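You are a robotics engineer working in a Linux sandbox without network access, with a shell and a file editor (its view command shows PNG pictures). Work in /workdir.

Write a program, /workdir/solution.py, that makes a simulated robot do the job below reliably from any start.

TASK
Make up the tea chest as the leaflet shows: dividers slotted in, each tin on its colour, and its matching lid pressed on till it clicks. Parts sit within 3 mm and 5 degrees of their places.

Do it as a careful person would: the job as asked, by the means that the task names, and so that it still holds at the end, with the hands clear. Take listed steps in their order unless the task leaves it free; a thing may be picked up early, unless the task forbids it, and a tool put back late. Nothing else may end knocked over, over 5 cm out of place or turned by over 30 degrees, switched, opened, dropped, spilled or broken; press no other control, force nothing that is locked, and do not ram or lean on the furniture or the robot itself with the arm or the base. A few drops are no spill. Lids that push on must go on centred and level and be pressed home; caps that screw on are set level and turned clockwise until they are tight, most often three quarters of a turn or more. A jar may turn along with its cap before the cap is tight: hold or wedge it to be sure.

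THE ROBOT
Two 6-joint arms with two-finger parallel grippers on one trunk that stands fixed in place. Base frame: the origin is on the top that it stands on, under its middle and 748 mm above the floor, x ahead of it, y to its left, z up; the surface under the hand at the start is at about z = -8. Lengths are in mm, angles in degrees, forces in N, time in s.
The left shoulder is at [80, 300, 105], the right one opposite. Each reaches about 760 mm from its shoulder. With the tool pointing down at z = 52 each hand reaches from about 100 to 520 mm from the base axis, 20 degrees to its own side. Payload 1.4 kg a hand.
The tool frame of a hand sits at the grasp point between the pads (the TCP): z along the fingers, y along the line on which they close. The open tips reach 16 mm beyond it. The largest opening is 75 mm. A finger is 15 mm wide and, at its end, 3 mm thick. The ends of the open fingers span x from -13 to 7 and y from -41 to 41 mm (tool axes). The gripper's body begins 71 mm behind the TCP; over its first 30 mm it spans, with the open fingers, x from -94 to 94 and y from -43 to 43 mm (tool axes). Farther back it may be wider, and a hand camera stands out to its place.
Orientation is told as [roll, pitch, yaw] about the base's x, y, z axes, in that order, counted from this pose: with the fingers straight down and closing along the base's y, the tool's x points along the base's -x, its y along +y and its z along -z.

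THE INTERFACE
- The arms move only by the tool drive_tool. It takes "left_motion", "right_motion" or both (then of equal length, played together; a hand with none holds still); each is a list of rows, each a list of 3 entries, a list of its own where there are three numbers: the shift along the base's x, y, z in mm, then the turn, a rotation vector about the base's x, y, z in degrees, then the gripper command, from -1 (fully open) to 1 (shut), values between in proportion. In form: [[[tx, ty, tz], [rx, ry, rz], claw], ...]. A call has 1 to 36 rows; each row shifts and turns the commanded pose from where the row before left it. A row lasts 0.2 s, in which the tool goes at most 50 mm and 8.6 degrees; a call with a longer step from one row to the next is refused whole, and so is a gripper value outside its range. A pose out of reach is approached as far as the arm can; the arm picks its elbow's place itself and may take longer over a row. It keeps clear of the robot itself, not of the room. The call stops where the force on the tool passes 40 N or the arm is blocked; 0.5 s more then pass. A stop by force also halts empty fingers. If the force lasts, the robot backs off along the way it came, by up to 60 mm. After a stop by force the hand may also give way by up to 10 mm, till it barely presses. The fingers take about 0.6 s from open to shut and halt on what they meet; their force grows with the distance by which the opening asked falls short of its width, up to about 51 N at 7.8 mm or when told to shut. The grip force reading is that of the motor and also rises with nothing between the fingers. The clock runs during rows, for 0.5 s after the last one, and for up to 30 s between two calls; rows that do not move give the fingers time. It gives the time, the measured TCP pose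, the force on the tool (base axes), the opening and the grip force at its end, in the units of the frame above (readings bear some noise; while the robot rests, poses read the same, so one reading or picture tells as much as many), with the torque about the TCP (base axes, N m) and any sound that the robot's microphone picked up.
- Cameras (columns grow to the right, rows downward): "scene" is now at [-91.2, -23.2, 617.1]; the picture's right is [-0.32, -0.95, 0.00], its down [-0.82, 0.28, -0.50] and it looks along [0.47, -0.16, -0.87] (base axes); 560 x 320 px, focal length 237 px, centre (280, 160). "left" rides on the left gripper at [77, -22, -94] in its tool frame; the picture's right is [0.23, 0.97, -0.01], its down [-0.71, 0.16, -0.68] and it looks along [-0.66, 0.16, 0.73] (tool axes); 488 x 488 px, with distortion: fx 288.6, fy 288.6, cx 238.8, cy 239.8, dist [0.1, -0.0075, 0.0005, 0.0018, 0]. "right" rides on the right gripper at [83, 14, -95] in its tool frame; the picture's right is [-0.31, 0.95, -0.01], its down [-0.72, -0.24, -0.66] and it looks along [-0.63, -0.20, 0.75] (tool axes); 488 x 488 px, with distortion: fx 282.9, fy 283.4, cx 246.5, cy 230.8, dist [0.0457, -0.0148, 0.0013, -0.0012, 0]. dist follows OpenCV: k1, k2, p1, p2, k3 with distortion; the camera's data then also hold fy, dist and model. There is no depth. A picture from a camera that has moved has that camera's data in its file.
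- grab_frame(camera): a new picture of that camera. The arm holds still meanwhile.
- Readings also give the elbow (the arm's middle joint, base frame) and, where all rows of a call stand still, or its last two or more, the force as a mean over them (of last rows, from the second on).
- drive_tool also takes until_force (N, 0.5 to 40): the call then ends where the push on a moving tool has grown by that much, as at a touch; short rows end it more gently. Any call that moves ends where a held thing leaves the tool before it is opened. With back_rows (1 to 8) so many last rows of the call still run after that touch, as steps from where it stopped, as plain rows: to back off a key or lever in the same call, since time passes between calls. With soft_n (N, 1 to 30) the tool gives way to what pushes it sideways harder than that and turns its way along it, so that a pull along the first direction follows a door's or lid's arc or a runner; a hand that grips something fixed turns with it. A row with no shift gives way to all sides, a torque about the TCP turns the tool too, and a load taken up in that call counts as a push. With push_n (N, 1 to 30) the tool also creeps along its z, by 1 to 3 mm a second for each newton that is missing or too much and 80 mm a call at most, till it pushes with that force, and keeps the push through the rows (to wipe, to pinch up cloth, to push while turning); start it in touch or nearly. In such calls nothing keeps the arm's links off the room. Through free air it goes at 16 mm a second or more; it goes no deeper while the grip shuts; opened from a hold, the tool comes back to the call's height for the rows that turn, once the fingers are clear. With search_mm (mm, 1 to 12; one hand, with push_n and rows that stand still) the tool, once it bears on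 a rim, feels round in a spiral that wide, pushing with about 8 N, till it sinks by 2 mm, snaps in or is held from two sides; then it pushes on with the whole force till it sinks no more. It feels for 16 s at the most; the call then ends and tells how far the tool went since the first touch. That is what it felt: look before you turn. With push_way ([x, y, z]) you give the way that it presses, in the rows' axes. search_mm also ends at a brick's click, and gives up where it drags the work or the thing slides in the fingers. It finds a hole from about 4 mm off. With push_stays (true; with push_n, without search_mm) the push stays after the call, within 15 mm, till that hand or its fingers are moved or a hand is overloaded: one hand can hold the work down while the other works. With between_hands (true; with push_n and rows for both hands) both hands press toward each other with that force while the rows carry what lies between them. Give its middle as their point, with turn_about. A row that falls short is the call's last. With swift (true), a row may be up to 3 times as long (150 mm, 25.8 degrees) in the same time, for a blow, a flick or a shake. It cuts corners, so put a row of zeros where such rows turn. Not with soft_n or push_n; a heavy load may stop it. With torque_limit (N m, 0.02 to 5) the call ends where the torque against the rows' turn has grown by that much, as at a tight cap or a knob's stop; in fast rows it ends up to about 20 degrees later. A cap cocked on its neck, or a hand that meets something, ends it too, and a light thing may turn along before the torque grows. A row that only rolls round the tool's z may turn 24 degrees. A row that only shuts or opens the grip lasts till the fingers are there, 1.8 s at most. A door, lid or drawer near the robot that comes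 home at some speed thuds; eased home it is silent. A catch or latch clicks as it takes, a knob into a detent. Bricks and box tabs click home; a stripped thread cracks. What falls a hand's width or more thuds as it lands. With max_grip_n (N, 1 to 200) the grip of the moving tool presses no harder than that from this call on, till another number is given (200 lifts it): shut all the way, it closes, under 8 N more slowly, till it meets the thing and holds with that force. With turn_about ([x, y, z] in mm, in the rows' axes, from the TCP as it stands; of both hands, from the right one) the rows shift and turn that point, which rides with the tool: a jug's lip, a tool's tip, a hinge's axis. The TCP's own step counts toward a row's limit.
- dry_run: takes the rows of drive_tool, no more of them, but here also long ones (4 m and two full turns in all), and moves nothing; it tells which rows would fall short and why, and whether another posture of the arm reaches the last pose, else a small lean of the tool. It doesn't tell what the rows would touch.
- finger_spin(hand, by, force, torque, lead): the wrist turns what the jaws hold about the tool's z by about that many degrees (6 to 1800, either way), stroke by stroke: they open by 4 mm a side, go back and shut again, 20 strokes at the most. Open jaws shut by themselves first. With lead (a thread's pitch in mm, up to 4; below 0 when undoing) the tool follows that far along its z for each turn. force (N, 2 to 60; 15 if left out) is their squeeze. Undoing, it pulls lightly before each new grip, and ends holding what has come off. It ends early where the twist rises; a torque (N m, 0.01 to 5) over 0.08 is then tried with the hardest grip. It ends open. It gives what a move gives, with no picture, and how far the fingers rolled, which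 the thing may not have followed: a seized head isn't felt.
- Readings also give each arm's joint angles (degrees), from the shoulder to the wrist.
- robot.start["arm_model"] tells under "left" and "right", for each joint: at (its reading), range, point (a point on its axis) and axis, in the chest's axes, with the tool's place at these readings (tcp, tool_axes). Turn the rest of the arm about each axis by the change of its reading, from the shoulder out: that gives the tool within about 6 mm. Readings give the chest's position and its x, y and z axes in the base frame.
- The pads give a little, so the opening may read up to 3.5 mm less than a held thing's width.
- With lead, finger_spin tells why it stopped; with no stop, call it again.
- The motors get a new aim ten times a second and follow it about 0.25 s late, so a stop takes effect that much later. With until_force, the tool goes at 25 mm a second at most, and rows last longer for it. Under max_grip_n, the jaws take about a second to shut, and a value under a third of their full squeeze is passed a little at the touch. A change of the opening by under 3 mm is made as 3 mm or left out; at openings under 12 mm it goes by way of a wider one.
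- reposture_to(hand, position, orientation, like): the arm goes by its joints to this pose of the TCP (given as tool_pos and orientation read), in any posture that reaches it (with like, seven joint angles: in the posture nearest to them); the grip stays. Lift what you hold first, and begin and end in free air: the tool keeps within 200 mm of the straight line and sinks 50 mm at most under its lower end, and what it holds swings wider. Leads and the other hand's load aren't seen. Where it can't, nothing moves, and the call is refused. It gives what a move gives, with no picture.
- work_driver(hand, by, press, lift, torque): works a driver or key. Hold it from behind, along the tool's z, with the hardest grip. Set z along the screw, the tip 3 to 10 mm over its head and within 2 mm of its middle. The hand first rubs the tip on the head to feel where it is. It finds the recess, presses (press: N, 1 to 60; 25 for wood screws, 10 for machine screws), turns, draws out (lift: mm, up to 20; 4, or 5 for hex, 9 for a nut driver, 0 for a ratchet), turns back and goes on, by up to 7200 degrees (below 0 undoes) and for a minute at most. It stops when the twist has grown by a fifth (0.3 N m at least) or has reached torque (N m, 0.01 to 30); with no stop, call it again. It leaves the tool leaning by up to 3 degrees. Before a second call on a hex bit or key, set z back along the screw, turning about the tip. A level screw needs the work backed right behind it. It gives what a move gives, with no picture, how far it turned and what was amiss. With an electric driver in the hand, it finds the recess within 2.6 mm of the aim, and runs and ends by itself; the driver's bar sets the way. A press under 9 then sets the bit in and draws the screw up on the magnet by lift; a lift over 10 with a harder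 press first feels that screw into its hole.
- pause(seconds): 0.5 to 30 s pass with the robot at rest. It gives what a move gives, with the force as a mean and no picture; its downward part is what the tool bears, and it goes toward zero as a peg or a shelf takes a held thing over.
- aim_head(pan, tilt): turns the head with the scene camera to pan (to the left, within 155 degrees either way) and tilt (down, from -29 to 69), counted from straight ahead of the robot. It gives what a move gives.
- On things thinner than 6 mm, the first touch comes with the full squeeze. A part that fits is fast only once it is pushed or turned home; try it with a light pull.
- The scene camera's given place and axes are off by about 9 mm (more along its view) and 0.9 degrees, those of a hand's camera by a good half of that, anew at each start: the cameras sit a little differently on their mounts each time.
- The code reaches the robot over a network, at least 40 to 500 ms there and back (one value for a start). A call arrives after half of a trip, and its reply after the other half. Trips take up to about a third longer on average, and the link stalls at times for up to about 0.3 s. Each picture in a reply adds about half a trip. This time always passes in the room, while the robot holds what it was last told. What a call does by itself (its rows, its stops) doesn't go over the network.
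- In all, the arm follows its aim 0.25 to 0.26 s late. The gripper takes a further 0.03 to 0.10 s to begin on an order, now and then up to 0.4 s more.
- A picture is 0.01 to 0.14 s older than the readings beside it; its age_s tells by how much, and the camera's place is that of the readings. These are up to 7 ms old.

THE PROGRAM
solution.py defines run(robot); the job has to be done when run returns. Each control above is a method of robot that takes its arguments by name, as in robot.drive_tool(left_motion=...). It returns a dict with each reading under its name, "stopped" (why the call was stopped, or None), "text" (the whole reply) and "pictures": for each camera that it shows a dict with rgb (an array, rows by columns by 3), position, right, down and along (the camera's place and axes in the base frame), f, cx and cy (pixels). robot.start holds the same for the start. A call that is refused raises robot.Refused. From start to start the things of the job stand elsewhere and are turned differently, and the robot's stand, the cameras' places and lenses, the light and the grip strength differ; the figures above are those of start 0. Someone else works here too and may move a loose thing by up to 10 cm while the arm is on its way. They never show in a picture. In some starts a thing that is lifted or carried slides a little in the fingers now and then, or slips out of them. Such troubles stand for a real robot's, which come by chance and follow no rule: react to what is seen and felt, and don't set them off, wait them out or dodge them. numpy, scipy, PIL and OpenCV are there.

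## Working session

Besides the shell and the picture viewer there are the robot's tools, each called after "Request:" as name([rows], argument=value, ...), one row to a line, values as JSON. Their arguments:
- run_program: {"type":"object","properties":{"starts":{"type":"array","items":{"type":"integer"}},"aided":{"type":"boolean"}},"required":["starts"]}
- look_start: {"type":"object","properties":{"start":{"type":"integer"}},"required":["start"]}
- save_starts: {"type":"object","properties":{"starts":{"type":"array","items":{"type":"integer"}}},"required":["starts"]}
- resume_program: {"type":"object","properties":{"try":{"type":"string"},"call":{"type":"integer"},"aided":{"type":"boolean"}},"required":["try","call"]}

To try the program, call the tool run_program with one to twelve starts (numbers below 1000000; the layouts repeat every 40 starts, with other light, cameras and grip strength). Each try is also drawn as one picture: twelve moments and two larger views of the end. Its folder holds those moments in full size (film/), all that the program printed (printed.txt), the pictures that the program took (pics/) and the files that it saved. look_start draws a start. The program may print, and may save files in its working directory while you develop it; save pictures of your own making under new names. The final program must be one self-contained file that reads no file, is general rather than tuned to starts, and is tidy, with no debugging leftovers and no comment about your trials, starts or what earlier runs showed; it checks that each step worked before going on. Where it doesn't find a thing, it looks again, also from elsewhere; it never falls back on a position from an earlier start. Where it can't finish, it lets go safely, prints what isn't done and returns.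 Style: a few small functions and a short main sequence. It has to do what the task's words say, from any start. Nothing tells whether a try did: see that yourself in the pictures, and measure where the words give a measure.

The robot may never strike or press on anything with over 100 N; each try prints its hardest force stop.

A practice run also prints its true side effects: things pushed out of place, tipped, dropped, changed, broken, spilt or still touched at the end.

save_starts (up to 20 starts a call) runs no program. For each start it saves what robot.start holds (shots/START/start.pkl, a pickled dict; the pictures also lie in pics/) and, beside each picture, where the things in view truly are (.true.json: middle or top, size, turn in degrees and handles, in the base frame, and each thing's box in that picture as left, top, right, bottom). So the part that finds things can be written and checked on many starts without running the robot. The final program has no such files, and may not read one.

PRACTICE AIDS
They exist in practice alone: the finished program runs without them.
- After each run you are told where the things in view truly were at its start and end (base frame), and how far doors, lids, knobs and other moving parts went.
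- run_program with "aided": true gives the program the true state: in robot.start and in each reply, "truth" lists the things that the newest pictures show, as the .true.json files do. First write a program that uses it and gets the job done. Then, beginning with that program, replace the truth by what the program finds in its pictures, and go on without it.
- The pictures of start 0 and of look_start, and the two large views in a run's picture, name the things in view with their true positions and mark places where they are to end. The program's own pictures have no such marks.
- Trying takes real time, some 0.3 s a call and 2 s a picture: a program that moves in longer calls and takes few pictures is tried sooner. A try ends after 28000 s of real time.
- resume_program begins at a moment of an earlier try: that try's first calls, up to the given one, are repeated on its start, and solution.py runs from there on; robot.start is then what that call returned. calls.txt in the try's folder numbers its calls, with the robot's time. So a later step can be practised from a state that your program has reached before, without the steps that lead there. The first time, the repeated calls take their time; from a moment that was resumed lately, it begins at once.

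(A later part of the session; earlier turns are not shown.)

```bash
cd /workdir; ls; cat src/s1_geo.py
```

```text
old
pics
runs
shots
solution.py
src
start0
tools
"""Makes up the tea chest: slots the dividers in, sets each tin on its colour and presses its lid on.

The head camera finds the parts. The hand cameras fit edge models of the chest and of the parts to their pictures,
which calibrates the arms and guides every grasp and every insertion. Lengths are in mm, angles in radians."""
import itertools

import cv2
import numpy as np
from scipy.optimize import least_squares, linear_sum_assignment
from scipy.spatial.transform import Rotation

DEGREE = np.pi / 180
UP = np.array([0.0, 0.0, 1.0])
DOWN = np.diag([-1.0, 1.0, -1.0])


class Setback(Exception):
    """A step did not work out; the job goes on from a fresh look."""


# ---------------------------------------------------------------- geometry

def turn(vector):
    return Rotation.from_rotvec(vector).as_matrix()


def rotvec(axes):
    return Rotation.from_matrix(axes).as_rotvec()


def rx(angle):
    return turn(np.multiply.outer(angle, [1.0, 0.0, 0.0]))


def ry(angle):
    return turn(np.multiply.outer(angle, [0.0, 1.0, 0.0]))


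def rz(angle):
    return turn(np.multiply.outer(angle, UP))


def frame(position=(0, 0, 0), axes=np.eye(3)):
    """A 4 x 4 pose, or a stack of them."""
    pose = np.zeros(np.broadcast_shapes(np.shape(position)[:-1], np.shape(axes)[:-2]) + (4, 4))
    pose[..., :3, :3], pose[..., :3, 3], pose[..., 3, 3] = axes, position, 1.0
    return pose


def move(pose, points):
    return np.asarray(points, float) @ pose[:3, :3].T + pose[:3, 3]


def undo(pose):
    return np.linalg.inv(pose)


def length(vector):
    return np.linalg.norm(vector, axis=-1)


def unit(vector):
    return vector / (length(vector)[..., None] + 1e-12)


def raised(pose, height):
    return frame(height * UP) @ pose


def nudged(pose, twist):
    """The pose shifted by twist[:3] and turned about its own origin by twist[3:]."""
    return frame(pose[:3, 3] + twist[:3], turn(twist[3:]) @ pose[:3, :3])


def offset(pose, goal):
    """The twist that nudges pose to goal."""
    return np.r_[goal[:3, 3] - pose[:3, 3], rotvec(goal[:3, :3] @ pose[:3, :3].T)]


def lean(pose):
    return np.arccos(np.clip(pose[2, 2], -1, 1))


def block(low, high):
    """A solid is (whether it is round about its z, its pose, its half sizes)."""
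    return False, frame(np.add(low, high) / 2), np.abs(np.subtract(high, low)) / 2


def drum(radius, low, high, x=0.0, y=0.0):
    return True, frame((x, y, (low + high) / 2)), np.array([radius, radius, (high - low) / 2])


def hidden(eye, points, solids, grow=0.0):
    """Which of the points lie behind one of the solids."""
    behind = np.zeros(len(points), bool)
    for is_round, pose, half in solids:
        half = half + grow
        start = (eye - pose[:3, 3]) @ pose[:3, :3]
        way = (points - eye) @ pose[:3, :3] + 1e-9
        enter, leave = (-np.sign(way) * half - start) / way, (np.sign(way) * half - start) / way
        if is_round:
            square = (way[:, :2] ** 2).sum(1)
            middle = -way[:, :2] @ start[:2] / square
            chord = np.sqrt(np.maximum(middle ** 2 - (start[:2] @ start[:2] - half[0] ** 2) / square, 0))
            enter[:, 0], leave[:, 0] = middle - chord, middle + chord
        behind |= np.maximum(enter.max(1), 0) < np.minimum(leave.min(1), 1)
    return behind


def distance(points, solids):
    """How far each point is from the nearest solid; below zero inside."""
    nearest = np.full(points.shape[:-1], 999.0)
    for is_round, pose, half in solids:
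        x, y, z = np.moveaxis(np.abs((points - pose[:3, 3]) @ pose[:3, :3]), -1, 0)
        beyond = np.array([np.hypot(x, y) - half[0], z - half[2]] if is_round else [x - half[0], y - half[1], z - half[2]])
        nearest = np.minimum(nearest, np.sqrt((np.maximum(beyond, 0) ** 2).sum(0)) + np.minimum(beyond.max(0), 0))
    return nearest


# ---------------------------------------------------------------- the robot's build

SIDE = {"left": 1.0, "right": -1.0}
UPPER_ARM, FOREARM, WRIST = 264.0, 252.24, 74.0
CRANK = np.array([44.0, 0.0, 166.3])
JOINT_LOW = np.array([-148, -88, 6, -74.2, -88, -118]) * DEGREE
JOINT_HIGH = np.array([148, 118, 161.2, 101.7, 88, 118]) * DEGREE
FULL_OPENING = 75.0
# A finger from tip to root in the tool frame: z, x of its back edge, thickness. Its front is at FINGER_FRONT.
FINGER = np.array([[16, -4.9, 3.0], [-10.4, -29.8, 7.5], [-35, -50.7, 17.5], [-50, -65, 23.7], [-66, -95, 25]])
FINGER_FRONT = 6.3


def arm_base(hand):
    return np.array([60.0, 300.0 * SIDE[hand], 105.0])


def forward(hand, q):
    """Tool pose, joint places and joint axes for the joints (swing, shoulder, elbow, pitch, tilt, roll)."""
    swing = rz(q[..., 0])
    places = [arm_base(hand) + reach * swing[..., 0] for reach in (0.0, 20.0)]
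    for joint, link_length in enumerate((UPPER_ARM, FOREARM, WRIST)):
        link = swing @ ry(q[..., 1:joint + 2].sum(-1))
        places.append(places[-1] + link[..., 2] * link_length)
    tool = link @ rx(q[..., 4]) @ rz(q[..., 5])
    axes = [swing[..., 2]] + [swing[..., 1]] * 3 + [link[..., 0], tool[..., 2]]
    return frame(places[-1] + tool @ CRANK, tool), np.stack(places + places[-1:], -2), np.stack(axes, -2)


def inverse(hand, tool):
    """The joints for a tool pose, elbow up; beyond reach the elbow comes out straight."""
    wrist = tool[..., :3, 3] - tool[..., :3, :3] @ CRANK - arm_base(hand)
    swing = np.arctan2(wrist[..., 1], wrist[..., 0])
    axes = rz(-swing) @ tool[..., :3, :3]
    pitch = np.arctan2(axes[..., 0, 2], axes[..., 2, 2]) % (2 * np.pi)
    out, up = length(wrist[..., :2]) - 20 - WRIST * np.sin(pitch), wrist[..., 2] - WRIST * np.cos(pitch)
    elbow = np.arccos(np.clip((out ** 2 + up ** 2 - UPPER_ARM ** 2 - FOREARM ** 2) / (2 * UPPER_ARM * FOREARM), -1, 1))
    shoulder = np.arctan2(out, up) - np.arctan2(FOREARM * np.sin(elbow), UPPER_ARM + FOREARM * np.cos(elbow))
    tilt, roll = -np.arcsin(np.clip(axes[..., 1, 2], -1, 1)), np.arctan2(axes[..., 1, 0], axes[..., 1, 1])
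    return np.stack([swing, shoulder, elbow, pitch - shoulder - elbow, tilt, roll], -1)


def jacobian(hand, q, point):
    """The twist of a point that rides on the tool, per turn of each joint."""
    _, places, axes = forward(hand, q)
    return np.hstack([np.cross(axes, point - places), axes]).T


def read_pose(reply, hand):
    axes = Rotation.from_euler("xyz", reply[hand + "_orientation"], degrees=True).as_matrix()
    return frame(reply[hand + "_tool_pos"], axes @ DOWN)


def read_joints(reply, hand):
    """The motor angles, sharpened by the tool position, which is given in finer steps."""
    angle, side = reply[hand + "_joint angles"], SIDE[hand]
    q = DEGREE * np.array([-side * angle[0], angle[1], angle[3] - 13.76, angle[4] + 13.76,
                           side * (90 - angle[5]), -side * angle[6]])
    point = forward(hand, q)[0][:3, 3]
    lever = jacobian(hand, q, point)[:3]
    return q + lever.T @ np.linalg.solve(lever @ lever.T + 170.0 ** 2 * np.eye(3), reply[hand + "_tool_pos"] - point)


def finger_balls(opening):
    """Balls (x, y, z, radius) in the tool frame that stand for the fingers."""
    balls = []
    for z, count in ((14.4, 3), (8, 3), (0, 4), (-10, 4), (-22, 4), (-35, 4), (-50, 4)):
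        back, thickness = (np.interp(-z, -FINGER[:, 0], FINGER[:, column]) for column in (1, 2))
        balls += [(x, side * (opening + thickness) / 2, z, thickness / 2) for side in (1, -1)
                  for x in np.linspace(back + thickness / 2, FINGER_FRONT - thickness / 2, count)]
    return np.array(balls)


def hand_balls(opening, camera):
    """Balls for the rest of the hand: finger carriages, body, camera and its bracket."""
    balls = [(x, side * (opening / 2 + 14), -71, 10) for x in (-3, -30, -58, -85) for side in (1, -1)]
    balls += [(x, y, -86, 16) for x in (-14, -44, -76) for y in (-34, 0, 34)]
    balls += [(-44, 0, z, 33) for z in (-110, -140, -170)]
    return np.array(balls + [(*camera, 20), (45, camera[1] / 2, -106, 12), (10, 0, -112, 12)])


def link_balls(hand, q):
    """Balls for the arm's links in the base frame, as centres and radii."""
    _, places, axes = forward(hand, q)
    centres = [places[..., joint, :] + share * (places[..., joint + 1, :] - places[..., joint, :])
               for joint in (1, 2) for share in np.linspace(0, 1, 7)]
    centres += [places[..., 4, :] - reach * axes[..., 4, :] for reach in (0, 45)]
    return np.stack(centres, -2), np.array([45, 36, 33, 33, 36, 48, 55, 75, 70, 60, 50, 42, 42, 45, 42, 40])
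```

```bash
cd /workdir; cat src/s2_vis.py; cat src/s3_parts.py
```

```text
from s1_geo import *  #DEV


# ---------------------------------------------------------------- pictures and edge models

class View:
    """A picture without lens distortion, with the pose of its camera and a mask of the usable pixels."""

    def __init__(self, picture):
        self.focal = np.array([picture["f"], picture.get("fy", picture["f"])])
        self.centre = np.array([picture["cx"], picture["cy"]]) - 0.5
        lens = np.array([[self.focal[0], 0, self.centre[0]], [0, self.focal[1], self.centre[1]], [0, 0, 1]])
        rows, columns = picture["rgb"].shape[:2]
        u, v = cv2.initUndistortRectifyMap(lens, np.array(picture.get("dist", np.zeros(5)), float), None, lens,
                                           (columns, rows), cv2.CV_32FC1)
        self.rgb = cv2.remap(np.float32(picture["rgb"]) / 255, u, v, cv2.INTER_CUBIC,
                             borderMode=cv2.BORDER_REPLICATE).clip(0, 1)
        self.lab = cv2.GaussianBlur(cv2.cvtColor(self.rgb, cv2.COLOR_RGB2Lab), (0, 0), 0.6)
        self.usable = np.float32((u > 2) & (v > 2) & (u < columns - 3) & (v < rows - 3))
        axes = np.array([picture["right"], picture["down"], picture["along"]]).T
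        self.pose = frame(picture["position"], turn(rotvec(axes)))

    @property
    def eye(self):
        return self.pose[:3, 3]

    def project(self, points):
        local = (points - self.eye) @ self.pose[:3, :3]
        return local[..., :2] / np.maximum(local[..., 2:], 1.0) * self.focal + self.centre

    def shows(self, points):
        return sample(self.usable, self.project(points)) > 0.99

    def hull(self, points):
        """A mask of the pixels that the convex hull of the points covers."""
        corners = cv2.convexHull(np.int32(self.project(points).clip(-9999, 9999).round()))
        return cv2.fillConvexPoly(np.zeros(self.usable.shape, np.uint8), corners, 1)

    def mask_balls(self, centres, radii):
        for pixel, depth, radius in zip(self.project(centres), (centres - self.eye) @ self.pose[:3, 2], radii):
            if depth > radius:
                stretch = np.hypot(1, length((pixel - self.centre) / self.focal))
                cv2.circle(self.usable, tuple(map(int, pixel)), int(radius * stretch * self.focal[0] / depth) + 1, 0.0, -1)

    def mask_own_hand(self, tool, opening):
        sections = [[(x, opening / 2 + y, z) for x in (back, FINGER_FRONT) for y in (0, thickness)]
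                    for z, back, thickness in np.vstack([FINGER, [-85, -95, 27]])]
        parts = [np.array(a + b) * [1, side, 1] for a, b in zip(sections, sections[1:]) for side in (1, -1)]
        parts.append(np.array(list(itertools.product((-95, 6), (-55, 55), (-66, -140)))))
        covered = np.max([self.hull(move(tool, part)) for part in parts], 0)
        self.usable *= 1 - cv2.dilate(covered, np.ones((7, 7), np.uint8))


def sample(image, pixels):
    """Bilinear values of the image at pixels[..., (column, row)]; zero outside."""
    flat = np.float32(np.clip(pixels, -9, 9999)).reshape(-1, 2)
    padded = np.resize(flat, (len(flat) // 1024 + 1, 1024, 2))
    values = cv2.remap(image, padded, None, cv2.INTER_LINEAR).reshape((-1,) + image.shape[2:])
    return values[:len(flat)].reshape(np.shape(pixels)[:-1] + image.shape[2:])


def line(start, end, step=2.0):
    """Edge samples are rows of point, tangent and sign: 1 or -1 if it is brighter or darker to the right, else 0."""
    start, way = np.array(start, float), np.subtract(end, start)
    count = max(1, int(length(way) / step))
    return np.hstack([start + np.outer((np.arange(count) + 0.5) / count, way), np.tile([*unit(way), 0], (count, 1))])


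def loop(corners, step=2.0):
    return np.vstack([line(a, b, step) for a, b in zip(corners, np.roll(corners, -1, 0))])


def oblong(half_x, half_y, z, step=3.0, x=0.0):
    return loop([(x + a * half_x, b * half_y, z) for a, b in ((1, 1), (-1, 1), (-1, -1), (1, -1))], step)


def ring(centre, radius, count=56, sign=0):
    angle = np.arange(count) * 2 * np.pi / count
    cos, sin, zero = np.cos(angle), np.sin(angle), np.zeros(count)
    return np.c_[centre + radius * np.c_[cos, sin, zero], -sin, cos, zero, zero + sign]


def flanks(eye, radius, low, high):
    """The two straight edges that a cylinder about z shows to the eye."""
    bearing, spread = np.arctan2(eye[1], eye[0]), np.arccos(radius / max(length(eye[:2]), radius))
    return np.vstack([line(rz(a) @ [radius, 0, low], rz(a) @ [radius, 0, high]) for a in (bearing + spread, bearing - spread)])


def carried(pose, edges):
    return np.hstack([move(pose, edges[:, :3]), edges[:, 3:6] @ pose[:3, :3].T, edges[:, 6:]])


def finger_edges(opening):
    """The outline of both fingers as their camera sees it, in the tool frame."""
    path = np.array([[-50.7, 2.2, -35], [-29.6, 1, -10], [-4.9, -0.3, 16], [6.3, -0.3, 16],
                     [6.3, 2.9, 15.6], [6.3, 7.5, -10.4], [6.6, 23.7, -50]]) + [0, opening / 2, 0]
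    return np.vstack([line(a * [1, side, 1], b * [1, side, 1]) for side in (1, -1) for a, b in zip(path, path[1:])])


def edge_normals(view, edges):
    along = unit(view.project(edges[:, :3] + 0.1 * edges[:, 3:6]) - view.project(edges[:, :3]))
    return np.c_[-along[:, 1], along[:, 0]]


def edge_peaks(view, edges, reach):
    """Looks across each edge sample, half a pixel at a time: places and strengths of the colour steps."""
    normal = edge_normals(view, edges)[:, None]
    steps = np.arange(-2 * reach - 2, 2 * reach + 3) / 2
    across = view.project(edges[:, :3])[:, None] + steps[:, None] * normal
    profile = sum(sample(view.lab, across + normal[..., ::-1] * [k, -k]) for k in (-1.2, 0.0, 1.2)) / 3
    change = profile[:, 2:] - profile[:, :-2]
    slope = length(change) * (change[..., 0] * edges[:, 6:] >= 0)
    before, here, after = slope[:, :-2], slope[:, 1:-1], slope[:, 2:]
    usable = sample(view.usable, across[:, 2:-2]) > 0.99
    strength = here ** 2 / (here ** 2 + 2.0 ** 2) * ((here > before) & (here >= after) & usable)
    place = steps[2:-2] + np.clip(0.25 * (after - before) / np.maximum(2 * here - before - after, 1e-6), -0.25, 0.25)
    return place, strength, usable


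def edge_shifts(view, edges, pivot):
    """How far each edge sample moves across itself, in pixels, for a twist about the pivot."""
    points, normal = edges[:, :3], edge_normals(view, edges)
    moved = view.project(points[:, None] + 0.1 * np.eye(3)) - view.project(points)[:, None]
    shift = (moved * normal[:, None]).sum(2) / 0.1
    return np.hstack([shift, np.cross(points - pivot, shift)])


def best_guess(view, edges, shifts, state, extent):
    """Searches about the state, this many standard deviations wide, for the best match of all edges at once."""
    spread = extent * length(shifts)
    reach = int(np.clip(3 * np.percentile(spread, 80), 5, 70))
    _, strength, usable = edge_peaks(view, edges, reach)
    random = np.random.default_rng(0)
    guesses = random.normal(size=(2500, len(state))) * np.linspace(0, 1.4, 2500)[:, None] ** 0.6 * extent
    for width in np.geomspace(np.clip(np.median(spread) / 3, 1.0, 3.5), 0.9, 5):
        kernel = np.exp(-0.5 * (np.arange(-int(5 * width), int(5 * width) + 1) / 2 / width) ** 2)
        padded = np.pad(strength, ((0, 0), (len(kernel) // 2,) * 2))
        table = np.max([k * padded[:, i:i + strength.shape[1]] for i, k in enumerate(kernel)], 0)
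        table = np.pad((table - table.mean(1, keepdims=True)) * usable, ((0, 0), (1, 1)))
        cells = np.clip(2 * (guesses @ shifts.T + reach) + 1.5, 0, table.shape[1] - 1).astype(int)
        score = table[np.arange(len(edges)), cells].mean(1) - 0.004 * ((state + guesses) ** 2).sum(1)
        best = guesses[np.argsort(-score)[:40]]
        blur = np.linalg.cholesky(undo(shifts.T @ shifts / len(edges) / (0.6 * width) ** 2 + 3 * np.eye(len(state))))
        guesses = np.vstack([best, np.repeat(best, 25, 0) + random.normal(size=(1000, len(state))) @ blur.T])
    return state + best[0]


def fit(view, outline, pose, doubt, searches=(1.0, 0.3)):
    """Moves a model till its edges lie on those in the picture; gives its pose and the share of edges found.

    outline(pose) gives the visible edge samples. The columns of doubt are twists of one standard deviation."""
    state, share = np.zeros(doubt.shape[1]), 0.0
    for extent in searches:
        now = nudged(pose, doubt @ state)
        edges = outline(now)
        edges = edges[(np.abs(view.project(edges[:, :3]) - view.centre) < view.centre + 20).all(1)]
        edges = edges[::len(edges) // 350 + 1]
        if len(edges) >= 12:
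            state = best_guess(view, edges, edge_shifts(view, edges, now[:3, 3]) @ doubt, state, extent)
    for width in (1.8, 1.3, 1.0, 0.8, 0.7):
        now = nudged(pose, doubt @ state)
        edges = outline(now)
        edges = edges[view.shows(edges[:, :3])]
        if len(edges) < 12:
            return pose, 0.0
        place, strength, _ = edge_peaks(view, edges, int(2.5 * width) + 1)
        pull = strength * np.exp(-0.5 * (place / width) ** 2)
        error, weight = place[np.arange(len(edges)), pull.argmax(1)], pull.max(1)
        shifts = edge_shifts(view, edges, now[:3, 3]) @ doubt
        weighted = shifts.T * weight / width ** 2
        state = state + np.linalg.solve(weighted @ shifts + np.eye(len(state)), weighted @ error - state)
        share = weight.mean()
    return nudged(pose, doubt @ state), share


def doubt_of(shift, degrees, lever=np.zeros(3), axes=np.eye(3)):
    """Twists for unknown shifts along the axes and turns about them; lever leads from the pivot to the model."""
    twists = np.kron(np.eye(2), axes)
    twists[:3, 3:] = np.cross(axes.T, lever).T
    return twists * np.r_[np.ones(3) * shift, np.ones(3) * degrees * DEGREE]
from s2_vis import *  #DEV


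# ---------------------------------------------------------------- the kit
# Sizes are nominal; Thing.scale holds the measured size of this kit. The chest's frame lies in the middle of its
# floor, x to the back and y to the left. A part's frame lies in the middle of its foot, x along a divider.

PITCH, INNER_X, INNER_Y, WALL, RIM = 57.0, 54.85, 111.9, 7.0, 31.85
BOARD, TABLE, BOARD_X, BOARD_HALF = -6.0, -16.2, -54.0, (154.0, 365.0)
DIVIDER_HALF, DIVIDER_HEIGHT, DIVIDER_THICK = {"long": 110.6, "short": 53.6}, 37.8, 4.7
TIN_RADIUS, TIN_BODY, TIN_HEIGHT, NECK_RADIUS, MOUTH_RADIUS = 20.7, 47.4, 56.6, 19.9, 18.6
LID_RADIUS, LID_HEIGHT = 22.4, 12.4
CELLS = [(x * PITCH, y * PITCH) for x in (0.5, -0.5) for y in (-1.5, -0.5, 0.5, 1.5)]
DOTS = [np.array([x + 5.2, y, 0.0]) for x, y in CELLS]
RACK_FEET = [(-115, side * 85) for side in (1, -1)] + [(-162.5, y + side * 32) for y in (-138, 0, 138) for side in (1, -1)]


def chest_shape():
    outer_x, outer_y = INNER_X + WALL, INNER_Y + WALL
    solids = [block((-INNER_X, -INNER_Y, BOARD), (INNER_X, INNER_Y, 0))]
    edges = [oblong(INNER_X, INNER_Y, 0), oblong(INNER_X, INNER_Y, RIM), oblong(outer_x, outer_y, RIM),
             oblong(outer_x, outer_y, BOARD, 6.0), oblong(*BOARD_HALF, BOARD, 12.0, BOARD_X)]
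    edges += [ring(dot, 12.18, 24) for dot in DOTS]
    for side in (1, -1):
        solids += [block((side * INNER_X, -outer_y, BOARD), (side * outer_x, outer_y, RIM)),
                   block((-outer_x, side * INNER_Y, BOARD), (outer_x, side * outer_y, RIM)),
                   block((-6.8, side * (INNER_Y - 4.8), 0), (6.8, side * (INNER_Y + 1), RIM + 0.2))]
        solids += [block((side * (INNER_X - 4.8), y - 6.8, 0), (side * (INNER_X + 1), y + 6.8, RIM + 0.2))
                   for y in (-PITCH, 0, PITCH)]
        edges += [line((side * outer_x, y, BOARD), (side * outer_x, y, RIM)) for y in (outer_y, -outer_y)]
    return solids, np.vstack(edges)


def divider_shape(kind):
    end, top, half = DIVIDER_HALF[kind], DIVIDER_HEIGHT, DIVIDER_THICK / 2
    notch = [(-4.3, 0), (-2.8, 4), (-2.8, top / 2), (2.8, top / 2), (2.8, 4), (4.3, 0)]
    cuts, cut_side = ((-PITCH, 0, PITCH), top) if kind == "long" else ((0,), 0.0)
    face = [(-end, top), (-end, 0)] + [(cut + x, z) for cut in cuts for x, z in notch] + [(end, 0), (end, top)]
    face = [(x, abs(cut_side - z)) for x, z in face]
    edges = [loop([(x, y, z) for x, z in face]) for y in (half, -half)]
    edges += [line((x, -half, z), (x, half, z), 1.0) for x, z in face if abs(cut_side - z) != 4]
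    limits = [-end] + [cut + side * 2.8 for cut in cuts for side in (-1, 1)] + [end]
    solids = [block((a, -half, 0), (b, half, top)) for a, b in zip(limits[::2], limits[1::2])]
    return solids + [block((-end, -half, top - cut_side), (end, half, top / 2))], np.vstack(edges)


def tin_shape():
    edges = [ring(0 * UP, TIN_RADIUS), ring(TIN_BODY * UP, NECK_RADIUS + 0.3), ring(TIN_HEIGHT * UP, MOUTH_RADIUS, 80, 1)]
    return [drum(TIN_RADIUS, 0, TIN_BODY), drum(NECK_RADIUS, 0, TIN_HEIGHT)], np.vstack(edges)


def lid_shape():
    return [drum(LID_RADIUS, 0, LID_HEIGHT)], np.vstack([ring(z * UP, LID_RADIUS, 72) for z in (0, LID_HEIGHT)])


SHAPES = {"chest": chest_shape(), "long": divider_shape("long"), "short": divider_shape("short"),
          "tin": tin_shape(), "lid": lid_shape()}
ROUND = {"tin": (TIN_RADIUS, 0, TIN_BODY), "lid": (LID_RADIUS, 0, LID_HEIGHT)}
HEIGHT = {"chest": RIM, "long": DIVIDER_HEIGHT, "short": DIVIDER_HEIGHT, "tin": TIN_HEIGHT, "lid": LID_HEIGHT}


class Thing:
    """The chest or one of its parts, with its pose in the base frame."""
    scale = 1.0

    def __init__(self, kind, pose, colour=None):
        self.kind, self.pose, self.colour = kind, pose, colour
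        self.score = 0.0

    @property
    def height(self):
        return HEIGHT[self.kind] * self.scale

    @property
    def width(self):
        return (2 * ROUND[self.kind][0] if self.kind in ROUND else DIVIDER_THICK) * self.scale

    @property
    def middle(self):
        return move(self.pose, UP * self.height / 2)

    def at(self, points):
        return move(self.pose, np.multiply(points, self.scale))

    def local(self, points):
        return move(undo(self.pose), points) / self.scale

    def solids(self, shape=None):
        return [(is_round, self.pose @ frame(pose[:3, 3] * self.scale, pose[:3, :3]), half * self.scale)
                for is_round, pose, half in shape or SHAPES[self.kind][0]]

    def cloud(self):
        return self.at(SHAPES[self.kind][1][::3, :3])

    def edges(self, eye, screens=()):
        """The edge samples that show from the eye, past the thing itself and the screening solids."""
        solids, edges = SHAPES[self.kind]
        local_eye = self.local(eye)
        if self.kind in ROUND:
            edges = np.vstack([edges, flanks(local_eye, *ROUND[self.kind])])
        edges = edges[~hidden(local_eye, edges[:, :3], solids, -0.1)]
        edges = carried(self.pose, np.c_[edges[:, :3] * self.scale, edges[:, 3:]])
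        return edges[~hidden(eye, edges[:, :3], screens, 0.3)]

    def posed(self, pose):
        return Thing(self.kind, pose, self.colour)

    def fitted(self, view, doubt, screens=(), searches=(1.0, 0.3)):
        """A copy of the thing where the picture shows it, scored by the share of its edges that were found."""
        pose, share = fit(view, lambda guess: self.posed(guess).edges(view.eye, screens), self.pose, doubt, searches)
        found = self.posed(pose)
        found.score = share
        return found


def solids_of(things):
    return [solid for thing in things for solid in thing.solids()]
```

```bash
cd /workdir; cat src/dev.py src/plot.py src/t.py; cat old/m_scene0.py; cat old/explib.py; ls old tools
```

```text
from s3_parts import *
from plot import *
import pickle,glob
np.set_printoptions(precision=2,suppress=True,linewidth=200)
def draw(view,edgesets,sc=1.5,flip=True,text='',box=None,size=None):
    im=(255*view.rgb[...,::-1]**0.75).astype(np.uint8)
    b=cv2.morphologyEx(np.uint8(view.usable>0.5),cv2.MORPH_GRADIENT,np.ones((2,2)))>0; im[b]=(im[b]*.5+[127,0,0])
    o=np.zeros(2)
    if box is not None:
        c,h=box; h=int(h); o=np.round(np.array(c)-h).astype(int); sc=size/(2*h)
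        im=cv2.warpAffine(im,np.float32([[1,0,-o[0]],[0,1,-o[1]]]),(2*h,2*h)); im=cv2.resize(im,(size,size),interpolation=cv2.INTER_CUBIC)
    else: im=cv2.resize(im,None,fx=sc,fy=sc,interpolation=cv2.INTER_CUBIC)
    for k,e in enumerate(edgesets):
        if len(e)==0: continue
        for p in ((view.project(e[:,:3])-o+.5)*sc-.5).clip(-99,9999): cv2.circle(im,(int(p[0]*8),int(p[1]*8)),5,[(0,255,0),(0,0,255),(255,255,0),(255,0,255)][k%4],-1,cv2.LINE_AA,3)
    if flip: im=np.ascontiguousarray(im[::-1,::-1])
    for i,t in enumerate(text.split('\n')): cv2.putText(im,t,(4,14+15*i),0,.45,(0,255,255),1,cv2.LINE_AA)
    return im

import json
def truth(s):
    T={}
    for f in glob.glob(f'/workdir/shots/{s}/pics/*.true.json'):
        for t in json.load(open(f))['things']: T[(t['name'],tuple(t['centre']))]=t
    return list(T.values())
import cv2,numpy as np
COL=[(200,0,0),(0,0,220),(0,150,0),(0,140,200),(160,0,160),(0,0,0)]
def panel(series,title='',w=330,h=230,line=True):
    im=np.full((h,w,3),255,np.uint8)
    X=np.concatenate([s[0] for s in series]);Y=np.concatenate([s[1] for s in series])
    x0,x1,y0,y1=np.nanmin(X),np.nanmax(X)+1e-9,np.nanmin(Y),np.nanmax(Y)+1e-9
    for k,(x,y) in enumerate(series):
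        P=np.c_[40+(np.array(x)-x0)/(x1-x0)*(w-48),h-18-(np.array(y)-y0)/(y1-y0)*(h-38)].astype(np.int32)
        if line: cv2.polylines(im,[P],False,COL[k%6],1,cv2.LINE_AA)
        for p in P: cv2.circle(im,tuple(map(int,p)),1 if line else 2,COL[k%6],-1)
    for t,p in((f'{y1:.3g}',(0,24)),(f'{y0:.3g}',(0,h-18)),(f'{x0:.3g}',(36,h-4)),(f'{x1:.3g}',(w-40,h-4)),(title,(60,11))): cv2.putText(im,t,p,0,.38,(0,0,0),1,cv2.LINE_AA)
    return im
def grid(ims,cols,f='/workdir/pics/m.png'):
    ims=list(ims)
    while len(ims)%cols: ims.append(ims[0]*0)
    cv2.imwrite(f,np.vstack([np.hstack(ims[i:i+cols]) for i in range(0,len(ims),cols)]))
from dev import *
C=pickle.load(open('../pics/chests.pkl','rb'));F={}
for s in range(44):
    st=pickle.load(open(f'../shots/{s}/start.pkl','rb'));v=View(st['pictures']['scene']);ch=Thing('chest',C[s])
    g=np.median(sample(v.rgb,v.project(ch.at([[x,y,-6] for x in range(-195,95,10) for y in range(-350,351,10) if abs(y)>130]))),0)
    f=lambda rgb:np.log((rgb+.02)/(g+.02))
    F.setdefault('mat',[]).append(np.log(g))
    F.setdefault('table',[]).append(f(np.median(sample(v.rgb,v.project(ch.at([[-240,y,-16] for y in range(-150,151,10)]))),0)))
    F.setdefault('floor',[]).append(f(np.median(sample(v.rgb,v.project(ch.at([[30,y,0] for y in (-57,0,57)]))),0)))
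    for d,n in zip(DOTS,'red blue yellow black purple white green orange'.split()): F.setdefault('dot '+n,[]).append(f(sample(v.rgb,v.project(ch.at([d+[4,0,0]])))[0]))
    for t in json.load(open(f'../shots/{s}/pics/000_scene.true.json'))['things']:
        l,tp,r,b=t['box'];c=np.array([(l+r)/2,(tp+b)/2])-.5;ctr=np.array(t['centre']);d=c-v.project(ctr)
        g_=lambda P:f(np.median(sample(v.rgb,v.project(np.array(P))+d),0))
        w=unit((v.eye-ctr)*[1,1,0]);n=t['name'].split()
        if t['tilt']>5: continue
        if n[-1]=='lid': F.setdefault('lid '+n[0],[]).append(g_([ctr+[0,0,6]]))
        elif n[-1]=='tin': F.setdefault('tea',[]).append(g_([ctr+[0,0,28]]));F.setdefault('tin '+n[0],[]).append(g_([ctr+rz(a)@w*21-UP*20 for a in(-.6,0,.6)]))
        else: a=rz(t['yaw']*DEGREE)[:,0];F.setdefault('wood',[]).append(g_([ctr+a*k+w*2.4+UP*4 for k in(-40,-25,-15,15,25,40)]))
for k in sorted(F):
    a=np.array(F[k]);u,w=a[:,0]-(a[:,1]+a[:,2])/2,.866*(a[:,1]-a[:,2]);z=u+1j*w;m=np.angle(z.sum());h=np.degrees(m+np.angle(z*np.exp(-1j*m)))
    P=[10,50,90];print(f'{k:11}',len(a),'hue',np.percentile(h,P).round(),'sat',np.percentile(abs(z),P),'lum',np.percentile(a.mean(1),P))
from dev import *
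from m_chest1 import shape,solids,outline
import json,time
p=[54.8,111.88,7,31.9,5,33.7,-23.3,12.18,0]
def find_chest(view):
    ring_=lambda gx,z,step=12: loop(np.array([[a*(54.8+gx),b*(111.9+gx),z] for a,b in((1,1),(1,-1),(-1,-1),(-1,1))]),step)[:,:3]
    floor=np.array([[x,y,0] for x in(-5,15,35,48) for y in np.arange(-100,101,14.25) if x!=35 or abs(abs(y)%57-28.5)>15])
    groups=[(floor,1.),(ring_(3.5,32),.1),(ring_(0,18),0),(ring_(7,16),0.),(ring_(18,-5),.5),(ring_(45,-5),.6)]
    P=np.vstack([g[0] for g in groups]);val=np.concatenate([np.full(len(g[0]),g[1]) for g in groups])
    ok=~hidden(np.array([-490.,0,610]),P,solids(p),-.1);P,val=P[ok],unit(val[ok]-val[ok].mean())
    light=cv2.GaussianBlur(view.lab[...,0],(0,0),1.)
    G=np.stack(np.meshgrid(np.arange(280,560,7.),np.arange(-380,381,7.),[10.]),-1).reshape(-1,1,3);best=[]
    for yaw in np.radians(np.arange(-45,46,5)):
        s=sample(light,view.project(G+P@rz(yaw).T));s=unit(s-s.mean(1,keepdims=True))@val
        best.append((s.max(),yaw,G[s.argmax(),0]))
    s,yaw,c=max(best,key=lambda b:b[0])
    return frame(c,rz(yaw)),s
if __name__=='__main__':
  ims=[];ims2=[];out={}
  for s in range(44):
    st=pickle.load(open(f'../shots/{s}/start.pkl','rb'));v=View(st['pictures']['scene']);t=time.time()
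    T0,sc=find_chest(v)
    L=[t for t in json.load(open(f'../shots/{s}/pics/000_scene.true.json'))['things'] if t['name']=='long divider'][0]
    d=doubt_about(T0[:3,3],T0[:3,3],4,[.7,.7,2]);d=np.c_[d,np.r_[unit(T0[:3,3]-v.pose[:3,3])*25,0,0,0]]
    T,sh=fit(v,outline(v,p),T0,d);k=L['size'][0]/222
    out[s]=T
    if s%4==0 or sc<.7 or sh<.5: print(s,round(sc,2),round(sh,2),(v.pose[:3,3]+k*(T[:3,3]-v.pose[:3,3])).round(),np.degrees(rotvec(T[:3,:3])).round(1),L['foot_top_z'][0])
    v.pose=undo(T)@v.pose
    Y,X=np.meshgrid(np.arange(460,-460,-1.),np.arange(200,-260,-1.));ims.append(sample(v.rgb,v.project(np.stack([X,Y,0*X-5],-1)))[...,::-1])
  pickle.dump(out,open('../pics/chests.pkl','wb'))
  def gr(im):
    im=np.uint8(255*im).copy()
    for x in range(60,920,100):
      for y in range(0,460,100): cv2.circle(im,(x,y),2,(0,0,255),-1)
    return im
  small=[cv2.resize(gr(i),None,fx=.5,fy=.5,interpolation=cv2.INTER_AREA) for i in (ims[0],ims[2],ims[5],ims[7])]
  grid([gr(np.mean(ims,0)),np.vstack([np.hstack(small[:2]),np.hstack(small[2:])])],2)
import pickle
class X:
    def __init__(s,robot):
        s.robot=robot; s.r=robot.start; s.cmd={h:inverse(h,read_pose(s.r,h)) for h in SIDE}; s.log=[]; s.g={h:-1 for h in SIDE}
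    def goq(s,h,q1,g=None,still=1,tag='',step=25,**kw):
        if g is not None: s.g[h]=g
        q0=s.cmd[h]; a,b=forward(h,q0)[0],forward(h,q1)[0]
        n=int(max(np.linalg.norm(a[:3,3]-b[:3,3])/step,np.degrees(np.abs(q1-q0).max())/5,np.degrees(np.linalg.norm(rotvec(b[:3,:3]@a[:3,:3].T)))/6))+1
        return s.path(h,list(np.linspace(q0,q1,n+1)[1:])+[q1]*still,tag,**kw)
    def path(s,h,qs,tag='',**kw):
        Ts=[forward(h,q)[0] for q in [s.cmd[h]]+list(qs)]
        rows=[[list(b[:3,3]-a[:3,3]),list(np.degrees(rotvec(b[:3,:3]@a[:3,:3].T)).round(6)),s.g[h]] for a,b in zip(Ts,Ts[1:])]
        for i in range(0,len(rows),36):
            s.r=s.robot.drive_tool(**{h+'_motion':rows[i:i+36]},**kw); s.note()
        s.cmd[h]=qs[-1]; s.log.append(('go',tag,h,Ts[-1],s.r)); return s.q(h)
    def note(s):
        n=[x for x in s.r['text'].split('\n') if not x.startswith(('left_','right_','chest','head','clock','left joints','right joints','stops so'))]
        if n: print(s.r['clock'],n)
    def q(s,h): return read_joints(s.r,h)
    def go(s,h,p,yaw=0,pitch=0,**kw): return s.goq(h,inverse(h,frame(p,rz(np.radians(yaw))@ry(np.radians(pitch))@DOWN)),**kw)
    def pic(s,c,tag=''):
        r=s.robot.grab_frame(camera=c); s.log.append(('pic',tag,c,r,s.r)); return r
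    def save(s): pickle.dump(s.log,open('log.pkl','wb'))
old:
col.py
dev.py
exp1.py
exp2.py
exp3.py
explib.py
grip.py
kin.py
m_chest0.py
m_chest1.py
m_f0.py
m_f1.py
m_f2.py
m_kin1.py
m_kin2.py
m_parts.py
m_parts2.py
m_parts3.py
m_scene0.py
plot.py
vis.py

tools:
crop.py
mont.py
```

```bash
cd /workdir/src; sed -i "s/^        l,tp,r,b=t\['box'\]/        if 'box' not in t: continue\n        l,tp,r,b=t['box']/" t.py; python t.py; python -c "
import json
print(json.dumps(json.load(open('../shots/9/pics/000_scene.true.json')))[:2500])"
```

```text
dot black   44 hue [-3. 22. 41.] sat [0.04 0.09 0.21] lum [-1.5  -1.01 -0.82]
dot blue    44 hue [-150. -145. -141.] sat [0.52 0.62 0.71] lum [-0.69 -0.4  -0.29]
dot green   44 hue [113. 119. 127.] sat [0.44 0.54 0.63] lum [-0.62 -0.29 -0.15]
dot orange  44 hue [30. 35. 40.] sat [0.86 1.17 1.43] lum [-0.55 -0.21 -0.06]
dot purple  44 hue [-76. -72. -67.] sat [0.41 0.47 0.54] lum [-0.45 -0.29 -0.18]
dot red     44 hue [-3.  6. 14.] sat [0.82 0.98 1.08] lum [-0.85 -0.64 -0.49]
dot white   44 hue [ 20.  31. 104.] sat [0.03 0.05 0.08] lum [0.32 0.5  0.61]
dot yellow  44 hue [48. 51. 53.] sat [0.82 1.07 1.48] lum [-0.47 -0.11  0.03]
floor       44 hue [37. 42. 45.] sat [0.18 0.21 0.26] lum [0.07 0.28 0.39]
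lid black   36 hue [-80. -28.  19.] sat [0.02 0.03 0.06] lum [-0.88 -0.47 -0.06]
lid blue    34 hue [-149. -146. -140.] sat [0.34 0.6  0.74] lum [-0.36 -0.15  0.14]
lid green   3 hue [116. 121. 127.] sat [0.51 0.53 0.59] lum [-0.58 -0.41 -0.34]
lid orange  22 hue [23. 28. 33.] sat [0.59 0.83 0.97] lum [-0.24  0.07  0.21]
lid purple  1 hue [-77. -77. -77.] sat [0.51 0.51 0.51] lum [-0.27 -0.27 -0.27]
lid red     40 hue [-8.  1.  9.] sat [0.55 0.86 1.11] lum [-0.57 -0.29  0.03]
lid white   1 hue [46. 46. 46.] sat [0.04 0.04 0.04] lum [0.39 0.39 0.39]
lid yellow  43 hue [48. 51. 54.] sat [0.55 1.02 1.32] lum [-0.18  0.04  0.28]
mat         44 hue [-7. 43. 85.] sat [0.06 0.1  0.17] lum [-0.83 -0.67 -0.52]
table       44 hue [-173. -162. -150.] sat [0.05 0.07 0.09] lum [0.15 0.25 0.38]
tea         290 hue [28. 34. 40.] sat [0.2  0.26 0.32] lum [-1.18 -0.81 -0.65]
tin black   42 hue [-19.  40. 160.] sat [0.03 0.11 0.32] lum [-2.16 -1.56 -0.89]
tin blue    39 hue [-154. -145. -133.] sat [0.13 0.37 0.52] lum [-1.41 -1.13 -0.78]
tin green   32 hue [ 46. 117. 148.] sat [0.1  0.34 0.47] lum [-1.43 -1.11 -0.31]
tin orange  43 hue [18. 26. 32.] sat [0.37 0.68 0.97] lum [-1.17 -0.96 -0.64]
tin purple  28 hue [-92. -75. -53.] sat [0.08 0.31 0.4 ] lum [-1.29 -1.07 -0.5 ]
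tin red     35 hue [-5.  4. 15.] sat [0.25 0.69 0.96] lum [-1.48 -1.15 -0.68]
tin white   38 hue [27. 39. 88.] sat [0.02 0.08 0.15] lum [-0.69 -0.49 -0.25]
tin yellow  33 hue [37. 45. 51.] sat [0.23 0.58 0.98] lum [-0.99 -0.77 -0.44]
wood        176 hue [34. 39. 44.] sat [0.46 0.61 0.79] lum [-1.29 -1.06 -0.87]
{"time_s": 0.0, "things": [{"name": "long divider", "centre": [331.0, -161.0, 29.0], "size": [233.0, 5.0, 40.0], "yaw": 104.0, "tilt": 0, "foot_top_z": [9.0, 48.0], "box": [263, 140, 322, 169]}, {"name": "short divider", "centre": [248.0, -32.0, 29.0], "size": [113.0, 5.0, 40.0], "yaw": 75.0, "tilt": 0, "foot_top_z": [9.0, 48.0], "box": [244, 176, 279, 185]}, {"name": "short divider", "centre": [282.0, -173.0, 29.0], "size": [113.0, 5.0, 40.0], "yaw": 104.0, "tilt": 0, "foot_top_z": [9.0, 48.0], "box": [285, 156, 315, 174]}, {"name": "short divider", "centre": [316.0, -313.0, 29.0], "size": [113.0, 5.0, 40.0], "yaw": -46.0, "tilt": 0, "foot_top_z": [9.0, 48.0], "box": [327, 138, 343, 165]}, {"name": "black tea tin", "centre": [277.0, 194.0, 39.0], "size": [44.0, 44.0, 60.0], "yaw": 95.0, "tilt": 0, "foot_top_z": [9.0, 68.0], "box": [180, 173, 200, 193]}, {"name": "yellow tea tin", "centre": [335.0, 291.0, 19.0], "size": [44.0, 44.0, 60.0], "yaw": 6.0, "tilt": 90, "foot_top_z": [-7.0, 45.0], "box": [151, 167, 175, 184]}, {"name": "blue tea tin", "centre": [303.0, 17.0, 39.0], "size": [44.0, 44.0, 60.0], "yaw": 110.0, "tilt": 0, "foot_top_z": [9.0, 68.0], "box": [237, 157, 252, 177]}, {"name": "red tea tin", "centre": [127.0, 119.0, 19.0], "size": [44.0, 44.0, 60.0], "yaw": 106.0, "tilt": 90, "foot_top_z": [-7.0, 45.0], "box": [207, 214, 227, 240]}, {"name": "orange tea tin", "centre": [440.0, 33.0, 39.0], "size": [44.0, 44.0, 60.0], "yaw": 107.0, "tilt": 0, "foot_top_z":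 [9.0, 68.0], "box": [229, 128, 243, 147]}, {"name": "green tea tin", "centre": [235.0, 250.0, 19.0], "size": [44.0, 44.0, 60.0], "yaw": 14.0, "tilt": 90, "foot_top_z": [-7.0, 45.0], "box": [160, 191, 186, 211]}, {"name": "white tea tin", "centre": [472.0, 137.0, 39.0], "size": [44.0, 44.0, 60.0], "yaw": 113.0, "tilt": 0, "foot_top_z": [9.0, 68.0], "box": [200, 126, 216, 145]}, {"name": "purple tea tin", "centre": [313.0, 91.0, 39.0], "size": [44.0, 44.0, 60.0], "yaw": 71.0, "tilt": 0, "foot_top_z": [9.0, 68.0], "box": [214, 158, 230, 178]}, {"name": "black tin lid", "centre": [394.0, -357.0, 15.0], "size": [47.0, 47.0, 13.0], "yaw": -89.0, "tilt": 0, "foot_top_z": [9.0, 22.0], "box": [332, 131, 344, 141]}, {"name": "yellow tin lid", "centre": [564.0, -337.0, 15.0], "size": [47.0, 47.0, 13.0], "yaw": -135.0, "tilt": 0, "foot_top_z": [9.0, 22.0], "box": [319, 103, 325, 112]}, {"name": "blue tin lid", "centre": [372.0, -635.0, 4.0], "size": [47.0, 47.0, 13.0], "yaw": 163.0, "tilt": 0, "foot_to
```

```bash
cd /workdir; python -c "
import cv2,numpy as np
ims=[cv2.resize(cv2.imread(f'shots/{s}/pics/000_scene.png'),None,fx=1.6,fy=1.6,interpolation=cv2.INTER_CUBIC) for s in (6,9,15,18)]
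cv2.imwrite('pics/m.png',np.vstack([np.hstack(ims[:2]),np.hstack(ims[2:])]))"
```

```text
(no output)
```

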